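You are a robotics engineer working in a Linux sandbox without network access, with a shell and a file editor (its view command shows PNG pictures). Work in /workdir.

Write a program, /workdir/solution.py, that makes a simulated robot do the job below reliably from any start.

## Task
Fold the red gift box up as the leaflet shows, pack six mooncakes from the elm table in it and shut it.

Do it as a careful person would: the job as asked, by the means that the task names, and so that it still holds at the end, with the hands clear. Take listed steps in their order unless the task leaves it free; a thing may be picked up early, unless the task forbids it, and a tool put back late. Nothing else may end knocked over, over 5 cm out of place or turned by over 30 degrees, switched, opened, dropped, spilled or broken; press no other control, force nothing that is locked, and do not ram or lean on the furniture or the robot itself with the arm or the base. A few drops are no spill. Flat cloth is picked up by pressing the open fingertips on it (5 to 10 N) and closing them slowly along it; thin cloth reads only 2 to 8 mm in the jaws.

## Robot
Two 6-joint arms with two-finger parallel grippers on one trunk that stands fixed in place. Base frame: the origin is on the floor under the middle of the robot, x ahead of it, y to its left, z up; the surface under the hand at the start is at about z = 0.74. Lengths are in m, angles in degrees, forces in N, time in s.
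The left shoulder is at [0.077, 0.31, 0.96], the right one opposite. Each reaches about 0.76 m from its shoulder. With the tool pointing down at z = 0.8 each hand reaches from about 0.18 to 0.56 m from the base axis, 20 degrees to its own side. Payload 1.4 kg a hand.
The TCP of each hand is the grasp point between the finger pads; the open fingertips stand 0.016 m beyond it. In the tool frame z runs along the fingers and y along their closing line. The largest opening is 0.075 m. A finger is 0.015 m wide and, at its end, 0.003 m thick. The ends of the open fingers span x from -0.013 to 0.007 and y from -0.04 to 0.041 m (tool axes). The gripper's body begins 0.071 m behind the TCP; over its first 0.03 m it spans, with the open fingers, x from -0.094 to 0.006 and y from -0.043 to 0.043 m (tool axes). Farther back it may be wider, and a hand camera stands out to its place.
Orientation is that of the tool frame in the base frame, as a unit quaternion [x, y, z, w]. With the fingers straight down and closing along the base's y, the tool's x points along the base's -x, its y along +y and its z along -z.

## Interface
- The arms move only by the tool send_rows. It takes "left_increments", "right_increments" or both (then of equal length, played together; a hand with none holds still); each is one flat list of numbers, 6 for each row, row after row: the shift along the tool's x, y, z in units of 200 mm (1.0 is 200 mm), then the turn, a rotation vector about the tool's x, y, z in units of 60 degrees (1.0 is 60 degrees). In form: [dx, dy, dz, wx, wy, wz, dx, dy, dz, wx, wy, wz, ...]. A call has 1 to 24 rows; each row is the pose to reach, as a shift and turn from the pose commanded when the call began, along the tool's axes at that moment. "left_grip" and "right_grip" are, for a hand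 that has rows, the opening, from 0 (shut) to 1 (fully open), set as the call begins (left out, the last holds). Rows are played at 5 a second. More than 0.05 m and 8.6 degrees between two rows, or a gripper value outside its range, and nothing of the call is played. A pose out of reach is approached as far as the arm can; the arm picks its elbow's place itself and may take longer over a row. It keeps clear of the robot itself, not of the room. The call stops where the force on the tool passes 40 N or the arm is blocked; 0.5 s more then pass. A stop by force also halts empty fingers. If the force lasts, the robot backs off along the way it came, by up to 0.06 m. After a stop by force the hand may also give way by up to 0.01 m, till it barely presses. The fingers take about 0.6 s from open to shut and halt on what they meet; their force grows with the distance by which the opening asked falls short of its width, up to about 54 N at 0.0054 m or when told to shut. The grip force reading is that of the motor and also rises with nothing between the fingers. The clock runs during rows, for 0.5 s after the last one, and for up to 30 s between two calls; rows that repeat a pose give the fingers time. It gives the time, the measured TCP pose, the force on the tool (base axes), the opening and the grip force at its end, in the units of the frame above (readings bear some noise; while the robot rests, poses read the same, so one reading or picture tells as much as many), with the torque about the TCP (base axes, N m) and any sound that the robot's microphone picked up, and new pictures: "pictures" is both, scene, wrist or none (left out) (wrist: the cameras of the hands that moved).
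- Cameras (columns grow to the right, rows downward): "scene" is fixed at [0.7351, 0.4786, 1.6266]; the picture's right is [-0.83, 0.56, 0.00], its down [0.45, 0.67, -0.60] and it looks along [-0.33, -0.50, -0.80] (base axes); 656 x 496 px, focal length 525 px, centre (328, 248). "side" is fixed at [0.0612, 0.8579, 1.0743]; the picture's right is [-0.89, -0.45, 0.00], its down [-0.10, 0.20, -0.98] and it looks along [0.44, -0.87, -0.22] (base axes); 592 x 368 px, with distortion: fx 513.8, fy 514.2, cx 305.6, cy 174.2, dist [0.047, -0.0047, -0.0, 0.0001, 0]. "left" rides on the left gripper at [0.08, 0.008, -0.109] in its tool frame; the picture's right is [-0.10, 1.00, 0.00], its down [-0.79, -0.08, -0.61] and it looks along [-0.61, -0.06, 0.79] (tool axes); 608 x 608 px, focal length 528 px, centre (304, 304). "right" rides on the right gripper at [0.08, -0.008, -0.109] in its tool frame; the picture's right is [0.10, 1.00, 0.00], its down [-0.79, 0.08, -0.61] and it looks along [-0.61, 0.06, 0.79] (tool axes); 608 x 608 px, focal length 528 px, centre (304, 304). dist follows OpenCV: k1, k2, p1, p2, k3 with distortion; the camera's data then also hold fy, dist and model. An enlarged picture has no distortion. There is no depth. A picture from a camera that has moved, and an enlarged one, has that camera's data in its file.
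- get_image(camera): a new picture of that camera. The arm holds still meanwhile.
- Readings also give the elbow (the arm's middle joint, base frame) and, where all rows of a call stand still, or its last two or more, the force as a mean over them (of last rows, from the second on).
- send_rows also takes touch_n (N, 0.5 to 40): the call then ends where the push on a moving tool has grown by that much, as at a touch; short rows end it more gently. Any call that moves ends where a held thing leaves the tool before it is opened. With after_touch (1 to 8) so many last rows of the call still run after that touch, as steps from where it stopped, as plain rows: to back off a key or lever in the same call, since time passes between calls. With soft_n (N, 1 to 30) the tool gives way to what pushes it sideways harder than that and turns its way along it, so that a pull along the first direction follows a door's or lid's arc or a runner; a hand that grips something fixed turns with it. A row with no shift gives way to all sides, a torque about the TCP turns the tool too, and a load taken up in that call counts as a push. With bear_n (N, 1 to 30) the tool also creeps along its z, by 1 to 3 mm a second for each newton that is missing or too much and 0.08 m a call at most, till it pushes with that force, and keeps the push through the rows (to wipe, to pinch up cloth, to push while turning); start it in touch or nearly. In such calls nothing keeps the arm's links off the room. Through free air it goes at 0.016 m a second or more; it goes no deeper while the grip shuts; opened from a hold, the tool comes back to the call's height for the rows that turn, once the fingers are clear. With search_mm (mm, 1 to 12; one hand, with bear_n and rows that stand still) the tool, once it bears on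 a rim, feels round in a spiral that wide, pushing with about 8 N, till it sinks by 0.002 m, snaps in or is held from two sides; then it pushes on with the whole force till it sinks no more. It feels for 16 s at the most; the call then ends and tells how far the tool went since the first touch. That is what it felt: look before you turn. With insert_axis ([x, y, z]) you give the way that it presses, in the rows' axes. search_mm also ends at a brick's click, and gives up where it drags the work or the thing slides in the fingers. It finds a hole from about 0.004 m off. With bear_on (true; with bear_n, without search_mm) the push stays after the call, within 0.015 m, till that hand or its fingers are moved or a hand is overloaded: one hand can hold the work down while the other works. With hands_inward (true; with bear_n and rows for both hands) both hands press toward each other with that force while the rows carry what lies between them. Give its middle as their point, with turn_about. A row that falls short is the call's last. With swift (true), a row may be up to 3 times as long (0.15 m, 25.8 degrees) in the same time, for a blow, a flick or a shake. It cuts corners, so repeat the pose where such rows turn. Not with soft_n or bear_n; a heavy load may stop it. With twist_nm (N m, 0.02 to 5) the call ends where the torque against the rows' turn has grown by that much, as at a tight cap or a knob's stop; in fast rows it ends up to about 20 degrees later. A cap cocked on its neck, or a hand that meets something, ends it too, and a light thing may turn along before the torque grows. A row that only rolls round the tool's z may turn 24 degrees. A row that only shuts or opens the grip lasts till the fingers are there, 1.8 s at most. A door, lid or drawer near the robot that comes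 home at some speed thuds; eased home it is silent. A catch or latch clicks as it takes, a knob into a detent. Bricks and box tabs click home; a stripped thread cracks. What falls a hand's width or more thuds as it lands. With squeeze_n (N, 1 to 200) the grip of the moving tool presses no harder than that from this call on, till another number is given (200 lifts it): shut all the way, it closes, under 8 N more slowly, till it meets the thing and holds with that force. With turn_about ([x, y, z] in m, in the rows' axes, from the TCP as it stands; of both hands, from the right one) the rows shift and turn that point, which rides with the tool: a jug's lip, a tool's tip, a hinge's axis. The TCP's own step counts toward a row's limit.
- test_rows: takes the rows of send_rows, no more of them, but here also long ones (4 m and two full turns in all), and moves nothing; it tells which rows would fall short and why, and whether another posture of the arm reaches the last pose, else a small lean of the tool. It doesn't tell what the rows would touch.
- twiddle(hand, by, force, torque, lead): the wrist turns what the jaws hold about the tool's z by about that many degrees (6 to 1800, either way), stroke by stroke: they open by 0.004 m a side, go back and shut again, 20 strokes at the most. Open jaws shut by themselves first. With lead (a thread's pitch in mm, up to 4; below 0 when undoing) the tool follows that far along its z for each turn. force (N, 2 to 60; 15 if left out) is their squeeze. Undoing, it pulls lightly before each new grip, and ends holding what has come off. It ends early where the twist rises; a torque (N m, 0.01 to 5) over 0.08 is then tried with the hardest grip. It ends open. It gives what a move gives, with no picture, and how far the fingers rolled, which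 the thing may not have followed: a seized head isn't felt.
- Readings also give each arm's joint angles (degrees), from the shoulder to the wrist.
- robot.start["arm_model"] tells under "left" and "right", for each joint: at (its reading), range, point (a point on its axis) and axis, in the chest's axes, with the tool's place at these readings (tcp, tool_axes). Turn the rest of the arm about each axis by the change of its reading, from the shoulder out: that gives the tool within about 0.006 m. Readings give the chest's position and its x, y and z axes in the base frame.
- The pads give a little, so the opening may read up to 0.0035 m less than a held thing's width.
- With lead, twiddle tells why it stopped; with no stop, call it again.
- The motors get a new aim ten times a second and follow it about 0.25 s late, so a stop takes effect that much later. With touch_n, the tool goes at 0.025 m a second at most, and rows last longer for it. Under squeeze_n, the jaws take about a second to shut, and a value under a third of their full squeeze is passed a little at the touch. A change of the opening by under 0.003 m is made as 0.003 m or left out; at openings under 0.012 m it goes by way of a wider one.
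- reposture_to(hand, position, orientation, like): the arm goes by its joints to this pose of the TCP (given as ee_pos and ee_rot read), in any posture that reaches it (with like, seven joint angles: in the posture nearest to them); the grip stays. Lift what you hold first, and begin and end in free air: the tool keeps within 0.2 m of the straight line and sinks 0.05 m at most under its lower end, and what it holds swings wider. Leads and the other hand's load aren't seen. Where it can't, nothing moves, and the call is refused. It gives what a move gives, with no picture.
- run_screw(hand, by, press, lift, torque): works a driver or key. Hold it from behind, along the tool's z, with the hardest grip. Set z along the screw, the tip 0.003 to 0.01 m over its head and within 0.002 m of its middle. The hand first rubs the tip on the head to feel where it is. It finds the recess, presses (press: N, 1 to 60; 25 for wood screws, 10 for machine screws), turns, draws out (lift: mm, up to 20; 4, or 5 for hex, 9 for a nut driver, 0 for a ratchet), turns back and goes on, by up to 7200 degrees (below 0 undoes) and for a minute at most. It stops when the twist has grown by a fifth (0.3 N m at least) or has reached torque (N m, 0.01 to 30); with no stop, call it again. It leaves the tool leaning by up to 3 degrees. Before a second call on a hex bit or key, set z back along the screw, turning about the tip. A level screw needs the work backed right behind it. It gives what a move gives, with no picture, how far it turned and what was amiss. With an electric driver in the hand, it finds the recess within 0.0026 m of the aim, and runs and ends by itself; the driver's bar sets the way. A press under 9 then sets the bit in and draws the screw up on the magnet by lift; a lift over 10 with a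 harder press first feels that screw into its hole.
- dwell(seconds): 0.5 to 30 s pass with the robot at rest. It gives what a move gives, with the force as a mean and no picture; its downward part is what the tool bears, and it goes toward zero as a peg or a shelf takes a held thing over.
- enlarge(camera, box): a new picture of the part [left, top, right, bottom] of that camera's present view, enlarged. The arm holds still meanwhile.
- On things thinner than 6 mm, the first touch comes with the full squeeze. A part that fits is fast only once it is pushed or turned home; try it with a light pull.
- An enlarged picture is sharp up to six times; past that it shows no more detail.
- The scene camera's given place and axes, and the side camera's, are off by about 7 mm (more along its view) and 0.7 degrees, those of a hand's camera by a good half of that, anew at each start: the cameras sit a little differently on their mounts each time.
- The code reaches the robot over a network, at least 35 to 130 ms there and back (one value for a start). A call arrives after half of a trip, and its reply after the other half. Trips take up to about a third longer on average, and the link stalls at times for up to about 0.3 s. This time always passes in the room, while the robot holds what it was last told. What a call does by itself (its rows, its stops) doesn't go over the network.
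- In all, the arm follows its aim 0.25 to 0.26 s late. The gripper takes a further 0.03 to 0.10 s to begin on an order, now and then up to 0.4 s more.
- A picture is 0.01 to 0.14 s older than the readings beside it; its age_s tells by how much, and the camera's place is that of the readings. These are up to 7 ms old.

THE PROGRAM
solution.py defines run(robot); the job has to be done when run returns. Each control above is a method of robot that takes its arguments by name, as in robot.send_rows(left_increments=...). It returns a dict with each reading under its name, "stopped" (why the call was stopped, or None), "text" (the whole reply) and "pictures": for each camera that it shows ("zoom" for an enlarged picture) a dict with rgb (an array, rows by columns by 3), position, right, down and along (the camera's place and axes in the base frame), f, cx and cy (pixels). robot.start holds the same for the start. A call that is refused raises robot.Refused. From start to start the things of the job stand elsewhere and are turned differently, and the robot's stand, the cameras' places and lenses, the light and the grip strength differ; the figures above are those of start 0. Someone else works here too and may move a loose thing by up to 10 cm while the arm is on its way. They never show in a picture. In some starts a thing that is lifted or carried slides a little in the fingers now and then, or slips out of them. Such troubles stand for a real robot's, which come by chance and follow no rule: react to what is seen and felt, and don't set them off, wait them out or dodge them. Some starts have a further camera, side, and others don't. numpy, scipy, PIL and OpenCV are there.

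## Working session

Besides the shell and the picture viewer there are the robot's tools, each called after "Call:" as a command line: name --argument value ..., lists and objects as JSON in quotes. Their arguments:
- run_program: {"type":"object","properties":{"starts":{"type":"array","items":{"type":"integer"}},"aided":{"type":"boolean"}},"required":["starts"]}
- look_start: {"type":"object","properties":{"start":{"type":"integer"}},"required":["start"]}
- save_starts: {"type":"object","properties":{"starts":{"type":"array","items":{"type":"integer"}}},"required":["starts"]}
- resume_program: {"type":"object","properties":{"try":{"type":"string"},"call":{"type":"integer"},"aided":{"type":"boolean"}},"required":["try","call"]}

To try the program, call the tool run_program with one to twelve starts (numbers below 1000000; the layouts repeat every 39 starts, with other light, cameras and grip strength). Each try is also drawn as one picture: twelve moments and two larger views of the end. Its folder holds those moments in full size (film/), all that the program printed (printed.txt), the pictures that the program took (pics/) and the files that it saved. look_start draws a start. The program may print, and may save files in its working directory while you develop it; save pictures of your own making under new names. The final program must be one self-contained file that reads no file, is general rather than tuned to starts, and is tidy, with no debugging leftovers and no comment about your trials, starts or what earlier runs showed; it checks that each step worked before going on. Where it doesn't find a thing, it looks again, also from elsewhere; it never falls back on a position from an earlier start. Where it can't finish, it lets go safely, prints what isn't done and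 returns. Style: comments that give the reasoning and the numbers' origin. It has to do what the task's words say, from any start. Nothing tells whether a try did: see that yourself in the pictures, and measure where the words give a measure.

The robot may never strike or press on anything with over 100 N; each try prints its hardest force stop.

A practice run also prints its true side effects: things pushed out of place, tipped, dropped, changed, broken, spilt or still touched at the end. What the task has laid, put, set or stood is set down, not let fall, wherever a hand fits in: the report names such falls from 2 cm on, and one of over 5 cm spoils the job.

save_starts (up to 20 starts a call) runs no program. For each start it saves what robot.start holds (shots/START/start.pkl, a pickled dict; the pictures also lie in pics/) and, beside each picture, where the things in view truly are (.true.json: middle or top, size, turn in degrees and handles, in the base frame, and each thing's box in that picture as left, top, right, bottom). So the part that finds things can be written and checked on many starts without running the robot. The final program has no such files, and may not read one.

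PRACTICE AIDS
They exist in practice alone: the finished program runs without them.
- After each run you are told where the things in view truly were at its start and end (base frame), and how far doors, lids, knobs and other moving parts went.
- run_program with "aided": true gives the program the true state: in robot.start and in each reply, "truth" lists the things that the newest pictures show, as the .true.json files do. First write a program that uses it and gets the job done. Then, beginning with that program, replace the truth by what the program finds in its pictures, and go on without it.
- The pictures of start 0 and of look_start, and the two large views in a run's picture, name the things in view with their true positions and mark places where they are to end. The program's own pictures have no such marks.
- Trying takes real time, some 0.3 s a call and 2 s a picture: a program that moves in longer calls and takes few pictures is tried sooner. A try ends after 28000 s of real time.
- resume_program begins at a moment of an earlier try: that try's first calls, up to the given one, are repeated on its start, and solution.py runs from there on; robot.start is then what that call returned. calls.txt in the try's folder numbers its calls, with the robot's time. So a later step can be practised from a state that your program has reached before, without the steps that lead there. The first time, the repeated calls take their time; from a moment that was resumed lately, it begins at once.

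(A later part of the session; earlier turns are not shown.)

View /workdir/view/a.png

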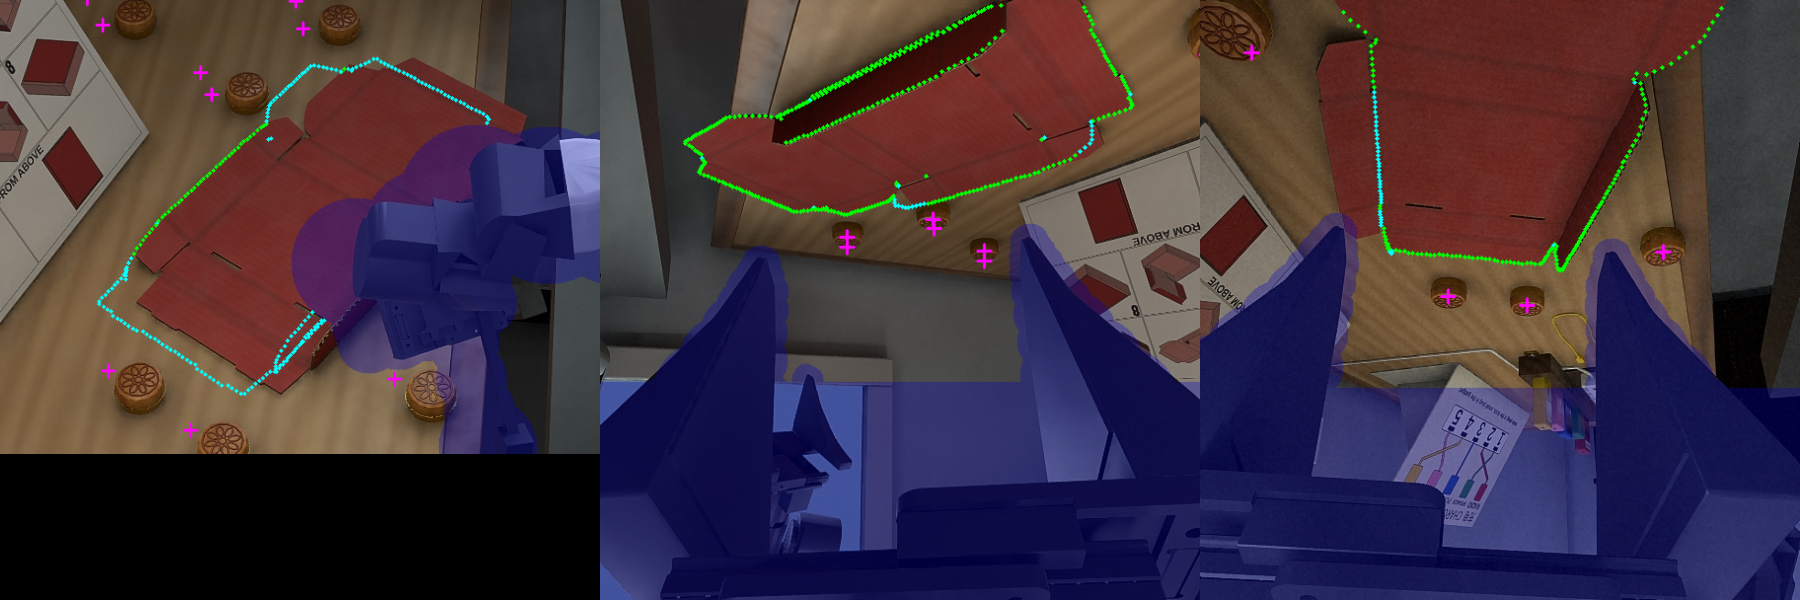

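```bash
cd /workdir; ls; wc -l src/*.py
```

```text
dev
pics
runs
shots
solution.py
src
start0
view
   189 src/1_math.py
   106 src/2_carton.py
    78 src/3_body.py
   528 src/4_sight.py
   504 src/5_cell.py
   863 src/6_steps.py
    80 src/7_main.py
  2348 total
```

```bash
cd /workdir; cat src/1_math.py src/2_carton.py src/3_body.py
```

```text
"""Fold the red gift box as its leaflet shows, pack six mooncakes in it and shut it.

The cameras track a model of the carton (its pose and all its creases). The program looks, picks
the first step of the leaflet that isn't done, does it and looks again, so a step that failed or
came undone is simply done anew. Lengths are in m, angles in degrees and forces in N, unless a
name or a comment says otherwise.
"""
import collections
import contextlib
import copy
import functools
import itertools
import re

import cv2
import numpy as np
from scipy import ndimage
from scipy.spatial.distance import cdist
from scipy.spatial.transform import Rotation

X, Y, Z = np.eye(3)
NONE = np.zeros(3)
MM = 0.001
SIDES = ("left", "right")
TABLE = 0.74


class Trouble(Exception):
    """A step can't go on as planned."""


# ------------------------------------------------------------------------------------------------
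# Geometry. Poses are 4 x 4 matrices; most helpers also take whole arrays of them.

def length(v):
    return np.sqrt((np.asarray(v) ** 2).sum(-1))


def unit(v):
    return np.asarray(v, float) / np.maximum(length(v), 1e-12)[..., None]


def cross(a, b):
    a, b = np.asarray(a), np.asarray(b)
    return a[..., [1, 2, 0]] * b[..., [2, 0, 1]] - a[..., [2, 0, 1]] * b[..., [1, 2, 0]]


def pose(rotation=np.eye(3), position=NONE):
    T = np.zeros(np.broadcast_shapes(np.shape(rotation)[:-2], np.shape(position)[:-1]) + (4, 4))
    T[..., :3, :3], T[..., :3, 3], T[..., 3, 3] = rotation, position, 1
    return T


def shift(position):
    return pose(position=position)


def rotate(T, vectors):
    return (T[..., :3, :3] @ np.asarray(vectors, float)[..., None])[..., 0]


def apply(T, points):
    """Each pose moves the point that broadcasting pairs it with."""
    if T.ndim == 2:
        return np.asarray(points, float) @ T[:3, :3].T + T[:3, 3]
    return rotate(T, points) + T[..., :3, 3]


def spread(T, points):
    """Each pose moves all the points."""
    return points @ T[..., :3, :3].swapaxes(-1, -2) + T[..., None, :3, 3]


def inverse(T):
    back = T[..., :3, :3].swapaxes(-1, -2)
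    return pose(back, -rotate(back, T[..., :3, 3]))


def hinge(point, axis):
    """The generator of turns about a line."""
    A = np.zeros((4, 4))
    A[:3, :3] = cross(np.eye(3), unit(axis))
    A[:3, 3] = -A[:3, :3] @ point
    return A


def spin(A, degrees):
    """Rodrigues' formula for a generator."""
    angle = np.radians(degrees)[..., None, None]
    return np.eye(A.shape[-1]) + np.sin(angle) * A + (1 - np.cos(angle)) * (A @ A)


def turn(axis, degrees):
    return spin(cross(np.eye(3), unit(axis)), degrees)


def nudge(six):
    """A small motion: a shift and a rotation vector in radians."""
    return pose(turn(six[3:], np.degrees(length(six[3:]))), six[:3])


def rotvec(T):
    return Rotation.from_matrix(T[..., :3, :3]).as_rotvec()


def on_table(x, y, yaw):
    return pose(turn(Z, yaw), np.stack(np.broadcast_arrays(x, y, TABLE), -1))


def yaw_of(T):
    return np.degrees(np.arctan2(T[..., 1, 0], T[..., 0, 0]))


def blend(A, B, share):
    """Part of the way between two poses on the table."""
    return on_table(*(A[..., k, 3] + share * (B[..., k, 3] - A[..., k, 3]) for k in (0, 1)),
                    yaw_of(A) + share * yaw_of(inverse(A) @ B))


def heading(azimuth, tilt=90):
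    """A direction by its azimuth and its tilt from straight down."""
    a, t = np.radians([azimuth, tilt])
    return np.array([np.cos(a) * np.sin(t), np.sin(a) * np.sin(t), -np.cos(t)])


def aim(along, camera_side):
    """Tool axes with the fingers along a direction and the tool's x (the camera) toward a side."""
    z = unit(along)
    x = unit(camera_side - z * np.dot(camera_side, z))
    return np.column_stack([x, cross(z, x), z])


def angle_about(a, b, axis):
    return np.degrees(np.arctan2(cross(a, b) @ axis, (a * b).sum(-1) - (a @ axis) * (b @ axis)))


def grid(*ranges):
    return np.array(list(itertools.product(*ranges)), float)


class Chain:
    """The six joints of an arm, from robot.start["arm_model"], whose third entry never moves."""

    USED = [0, 1, 3, 4, 5, 6]

    def __init__(self, model, chest):
        self.at, self.range, point, axis = (np.array(model[key])[self.USED]
                                            for key in ("at", "range", "point", "axis"))
        self.point, self.axis = p, a = apply(chest, point), unit(rotate(chest, axis))
        self.hinges = [hinge(*line) for line in zip(p, a)]
        self.tool = chest @ pose(Rotation.from_matrix(np.transpose(model["tool_axes"])).as_matrix(), model["tcp"])
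        # The last two axes meet in the wrist point, which makes the inverse a closed form.
        self.wrist = p[5] + a[5] * np.dot(p[4] - p[5], a[5])
        self.wrist_in_tool = apply(inverse(self.tool), self.wrist)

    def forward(self, q):
        """The tool's pose, and a point on each joint's axis with its direction."""
        steps = [spin(A, q[..., j] - self.at[j]) for j, A in enumerate(self.hinges)]
        frames = np.stack(list(itertools.accumulate(steps, np.matmul)), -3)
        return frames[..., 5, :, :] @ self.tool, apply(frames, self.point), rotate(frames, self.axis)

    def joints(self, T):
        """Joint angles (elbow up) for a tool pose; NaN beyond the arm's length."""
        p, a, n = self.point, self.axis, self.axis[1]
        pan = angle_about(self.wrist - p[0], apply(T, self.wrist_in_tool) - p[0], a[0])
        T = spin(self.hinges[0], -pan) @ T
        pitch = angle_about(self.wrist - p[3], T[..., :3, 2], n)
        reach = apply(T, self.wrist_in_tool) - turn(n, pitch) @ (self.wrist - p[3]) - p[1]
        upper, fore = p[2] - p[1], p[3] - p[2]
        lu, lf, d = (length(cross(v, n)) for v in (upper, fore, reach))
        bend = (d * d - lu * lu - lf * lf) / (2 * lu * lf)
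        elbow = np.degrees(np.arccos(np.where(abs(bend) <= 1, bend, np.nan))) - angle_about(upper, fore, n)
        shoulder = angle_about(upper + turn(n, elbow) @ fore, reach, n)
        R = turn(n, -pitch) @ T[..., :3, :3]
        lean = angle_about(self.tool[:3, 2], R[..., 2], a[4])
        roll = angle_about(self.tool[:3, 0], rotate(turn(a[4], -lean), R[..., 0]), a[5])
        q = np.stack([pan, shoulder, elbow * np.sign(a[2] @ n),
                      (pitch - shoulder - elbow) * np.sign(a[3] @ n), lean, roll], -1)
        middle = self.range.mean(1)
        return (self.at + q - middle + 180) % 360 - 180 + middle

    def weight_torques(self, q):
        """What each joint carries (N m), for link masses that are usual in so light an arm."""
        T, p, a = self.forward(q)
        centres = np.concatenate([(p[..., 1:4, :] + p[..., 2:5, :]) / 2,
                                  spread(T, np.array([self.wrist_in_tool, [-0.044, 0, -0.09]]))], -2)
        weights = -9.81 * np.outer([1.5, 1.0, 0.5, 0.4, 0.75], Z)
        moments = (cross(centres[..., None, :, :] - p[..., None, :], weights) * a[..., None, :]).sum(-1)
        return np.triu(moments, -1).sum(-1)


# ------------------------------------------------------------------------------------------------
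# The carton. Box frame: the origin is on the table under the middle of the floor panel, y points
# to the lid, z up; +x is the "near" side. The outlines are the die line in mm, measured on
# pictures of the flat blank. Creases lie in the card's middle plane.

CARD = 2.7 * MM
NEAR, FAR = 1, -1
CAKE_RADIUS, CAKE_HEIGHT = 24 * MM, 26 * MM


def die_line():
    """name: (parent, point on the crease, axis that folds the panel up, outline anticlockwise)."""
    def mirrored(*half):
        return list(half) + [(-x, y) for x, y in half[::-1]]

    panels = {
        "floor": (None, (0, 0), X, mirrored((96.4, -74.1), (96.4, 74.2))),
        "front": ("floor", (0, -74.1), -X, mirrored((97.9, -115.2), (97.9, -74.1))),
        "rim": ("front", (0, -115.2), -X, mirrored((94.1, -121.9), (94.1, -115.2))),
        "inner": ("rim", (0, -121.9), -X, mirrored((90.9, -162), (94.1, -121.9))),
        "back": ("floor", (0, 74.2), X, mirrored((96.4, 74.2), (96.4, 115.2))),
        "lid": ("back", (0, 115.2), X, mirrored((92.5, 115.2), (92.5, 253.1))),
        "flap": ("lid", (0, 253.1), X, mirrored((87, 253.1), (75.5, 285.6))),
    }
    halves = {
        "side": ("floor", (96.4, 0), -Y, [(96.4, -70.7), (137.5, -70.7), (137.5, 70.7), (96.4, 70.7)]),
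        "front ear": ("side", (118, -70.7), -X,
                      [(100, -70.7), (100, -124.8), (125.7, -124.8), (135.6, -104.8), (135.6, -70.7)]),
        "back ear": ("side", (118, 70.7), X,
                     [(100, 70.7), (135.6, 70.7), (135.6, 98.9), (125.6, 118.8), (100, 118.8)]),
        "wing": ("lid", (92.2, 184), -Y, [(92.2, 121.1), (96.9, 122.1), (101.9, 124.4), (110.7, 132.9),
                                          (117.9, 143.5), (125, 157.4), (125, 233.5), (92.2, 245.9)]),
    }
    for (name, (parent, (x, y), axis, outline)), s in itertools.product(halves.items(), (NEAR, FAR)):
        panels[name, s] = ((parent, s) if parent in halves else parent, (s * x, y), axis * [1, s, 1],
                           [(s * a, b) for a, b in outline[::s]])
    return {name: (parent, np.array([x * MM, y * MM, CARD / 2]), axis, np.array(outline) * MM)
            for name, (parent, (x, y), axis, outline) in panels.items()}


def lineage(name):
    """The creases between a panel and the floor, its own first."""
    return [] if name == "floor" else [name] + lineage(PANELS[name][0])


def borders(outline):
    """The corners of an outline, each with the step to the next and that edge's outward normal."""
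    steps = np.roll(outline, -1, 0) - outline
    return outline, steps, unit(steps[:, ::-1] * [1, -1])


def half_planes(outline):
    """An outline as eight half planes (normal x, normal y, offset)."""
    corners, _, normals = borders(outline)
    return np.resize(np.column_stack([normals, (normals * corners).sum(1)]), (8, 3))


PANELS = die_line()
NAMES = list(PANELS)
CREASES = NAMES[1:]
HINGES = {name: hinge(*PANELS[name][1:3]) for name in CREASES}
HALF_PLANES = np.array([half_planes(panel[3]) for panel in PANELS.values()])
CARRIES = np.array([[crease in lineage(name) for name in NAMES] for crease in CREASES])


def fold(angles):
    """Each panel's motion from its place in the flat blank, for the creases' angles in their order."""
    motions = np.zeros(angles.shape[:-1] + (len(NAMES), 4, 4)) + np.eye(4)
    for k, name in enumerate(CREASES):
        parent = motions[..., NAMES.index(PANELS[name][0]), :, :]
        motions[..., k + 1, :, :] = parent @ spin(HINGES[name], angles[..., k])
    return motions


def motion_of(name, folds):
    return functools.reduce(np.matmul, [spin(HINGES[c], folds.get(c, 0.0)) for c in lineage(name)[::-1]])


def on_panel(name, along, out, up=0.0):
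    """A point of the flat blank by its place along a crease, out from it and over the card's middle."""
    _, point, axis, _ = PANELS[name]
    return point + along * axis + out * cross(Z, axis) + up * Z


def beside(local):
    """How far points lie outside the outlines; the points are given in each panel's own frame."""
    planes = HALF_PLANES.astype(local.dtype)
    return (planes[..., :2] @ local[..., :2].swapaxes(-1, -2) - planes[..., 2:]).max(-2)


def panel_rims(spacing=5 * MM):
    """Points round each panel: place, outward normal, panel number, and whether the card is cut there."""
    rows = [(*(corner + share * step), *normal, number)
            for number, panel in enumerate(PANELS.values()) for corner, step, normal in zip(*borders(panel[3]))
            for count in [int(length(step) / spacing)] for share in (np.arange(count) + 0.5) / max(count, 1)]
    rows = np.array(rows)
    at, out = (np.column_stack([rows[:, k:k + 2], 0 * rows[:, 0]]) for k in (0, 2))
    # The two tabs stand 2.9 mm proud of the inner wall's free edge.
    at[(at[:, 1] < -161 * MM) & (abs(abs(at[:, 0]) - 53 * MM) < 17 * MM), 1] -= 2.9 * MM
    cut = beside(np.tile(at + 1.5 * MM * out, (len(NAMES), 1, 1))).min(0) > 0
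    return at + CARD / 2 * Z, out, rows[:, 4].astype(int), cut


RIM_AT, RIM_OUT, RIM_PANEL, RIM_CUT = panel_rims()


# ------------------------------------------------------------------------------------------------
# The robot's shape as balls (x, y, z, radius), for choosing poses that touch nothing and for
# masking the arms in pictures. The sizes are the task's, filled in from pictures of the gripper.

TIP = shift(16 * MM * Z)                          # the fingertips' middle in the tool frame
JAWS = 75 * MM
STIFFNESS = np.array([80, 80, 80, 10, 10, 10.0])  # N m per radian that a joint lags its command


def finger_balls():
    """One finger in the tip frame, its inner face at y = 0: a wedge that widens away from the camera."""
    balls = []
    for back in (2, 7, 13, 20, 28, 37, 47, 58, 70):
        radius = np.interp(back, [0, 26, 70], [1.5, 3.8, 11])
        heel = np.interp(back, [0, 46, 61, 70], [-6, -40, -55, -88]) + radius
        count = 2 + int((6 - radius - heel) / (radius + 5))
        balls += [(x, radius, -back, radius) for x in np.linspace(6 - radius, heel, count)]
    return np.array(balls) * MM


FINGER = finger_balls()
HAND = np.vstack([FINGER, FINGER * [1, -1, 1, 1],
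                  MM * grid((-80, -56, -32, -8), (-30, -10, 10, 30), [-96], [15]),  # the palm
                  MM * grid([-44], [0], (-125, -150, -180), [32]),                  # its motor
                  MM * np.array([(10, 0, -160, 12), (36, 0, -152, 12), (62, 0, -144, 12),
                                 (90, 0, -136, 22)])])                              # the camera
JAW_OF = np.repeat([1, -1, 0], [len(FINGER), len(FINGER), len(HAND) - 2 * len(FINGER)])
FINGER_END = (JAW_OF != 0) & (HAND[:, 2] > -22 * MM)
ARM_RADII = np.array([0.032] * 3 + [0.04] * 9)
# Enough of a hand's and an arm's balls for a first choice among many poses.
COARSE = np.r_[0, 12, 20, 26, 31, 35, 36, 48, 56, 62, 67, 71, 72, 75, 84, 87:len(HAND) + len(ARM_RADII)]
BULK = np.array([0, 36, 72, 75, 84, 87, 90, 94])  # fewer still: fingertips, palm, motor and camera
RADII = np.r_[HAND[:, 3], ARM_RADII]
# The robot's own check, which halts arms that near each other, takes the wrists for stouter than they are.
GIRTH = RADII.copy()
GIRTH[len(HAND) + np.array([-5, 2, 3, 4, 5])] = 0.06, 0.06, 0.065, 0.045, 0.045


def hand_centres(T, width):
    return spread(T, HAND[:, :3] + np.multiply.outer(width, np.outer(JAW_OF / 2, Y)))


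def body_centres(chain, q, width):
    """The hand, the wrist's motor, the forearm and the upper arm."""
    T, p, a = chain.forward(q)
    p, a, wrist = np.moveaxis(p, -2, 0), a[..., 4, :], apply(T, chain.wrist_in_tool)
    arm = ([wrist + 0.035 * a, wrist + 0.068 * a, (wrist + 0.05 * a + p[3]) / 2]
           + [p[3] + (p[2] - p[3]) * u for u in (0, 0.2, 0.4, 0.6, 0.8, 1)]
           + [p[2] + (p[1] - p[2]) * u for u in (0.25, 0.5, 0.75)])
    return np.concatenate([hand_centres(T @ TIP, width), np.stack(arm, -2)], -2)


def between(a, b):
    """The gap between two arms, each given by the centres of its balls in any number of poses."""
    a, b = (centres[..., COARSE, :].reshape(-1, 3) for centres in (a, b))
    return (cdist(a, b) - np.resize(GIRTH[COARSE], len(a))[:, None] - np.resize(GIRTH[COARSE], len(b))).min()


def from_trunk(centres):
    """The distance from the beam and the arms' feet, as wide as the robot's own check takes them."""
    x, y, z = np.moveaxis(centres, -1, 0)
    beam = np.hypot(np.maximum(x - 0.162, 0), np.maximum(abs(z - 0.8165) - 0.0415, 0))
    feet = np.sqrt((x - 0.06) ** 2 + (abs(y) - 0.3) ** 2 + np.maximum(z - 0.96, 0) ** 2) - 0.07
    return np.minimum(beam, feet)


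def from_panels(motions, centres):
    """The distance of each centre from each panel."""
    local = spread(inverse(motions), centres[..., None, :, :]).astype(np.float32)
    return np.hypot(np.maximum(beside(local), 0), np.maximum(abs(local[..., 2] - CARD / 2) - CARD / 2, 0))


def from_cakes(centres, cakes):
    """The distance of each centre from the nearest cake; cakes are given by the middles of their tops."""
    offsets = centres[..., None, :] - cakes
    return np.hypot(np.maximum(length(offsets[..., :2]) - CAKE_RADIUS, 0), np.maximum(offsets[..., 2], 0)).min(-1, initial=1)
```

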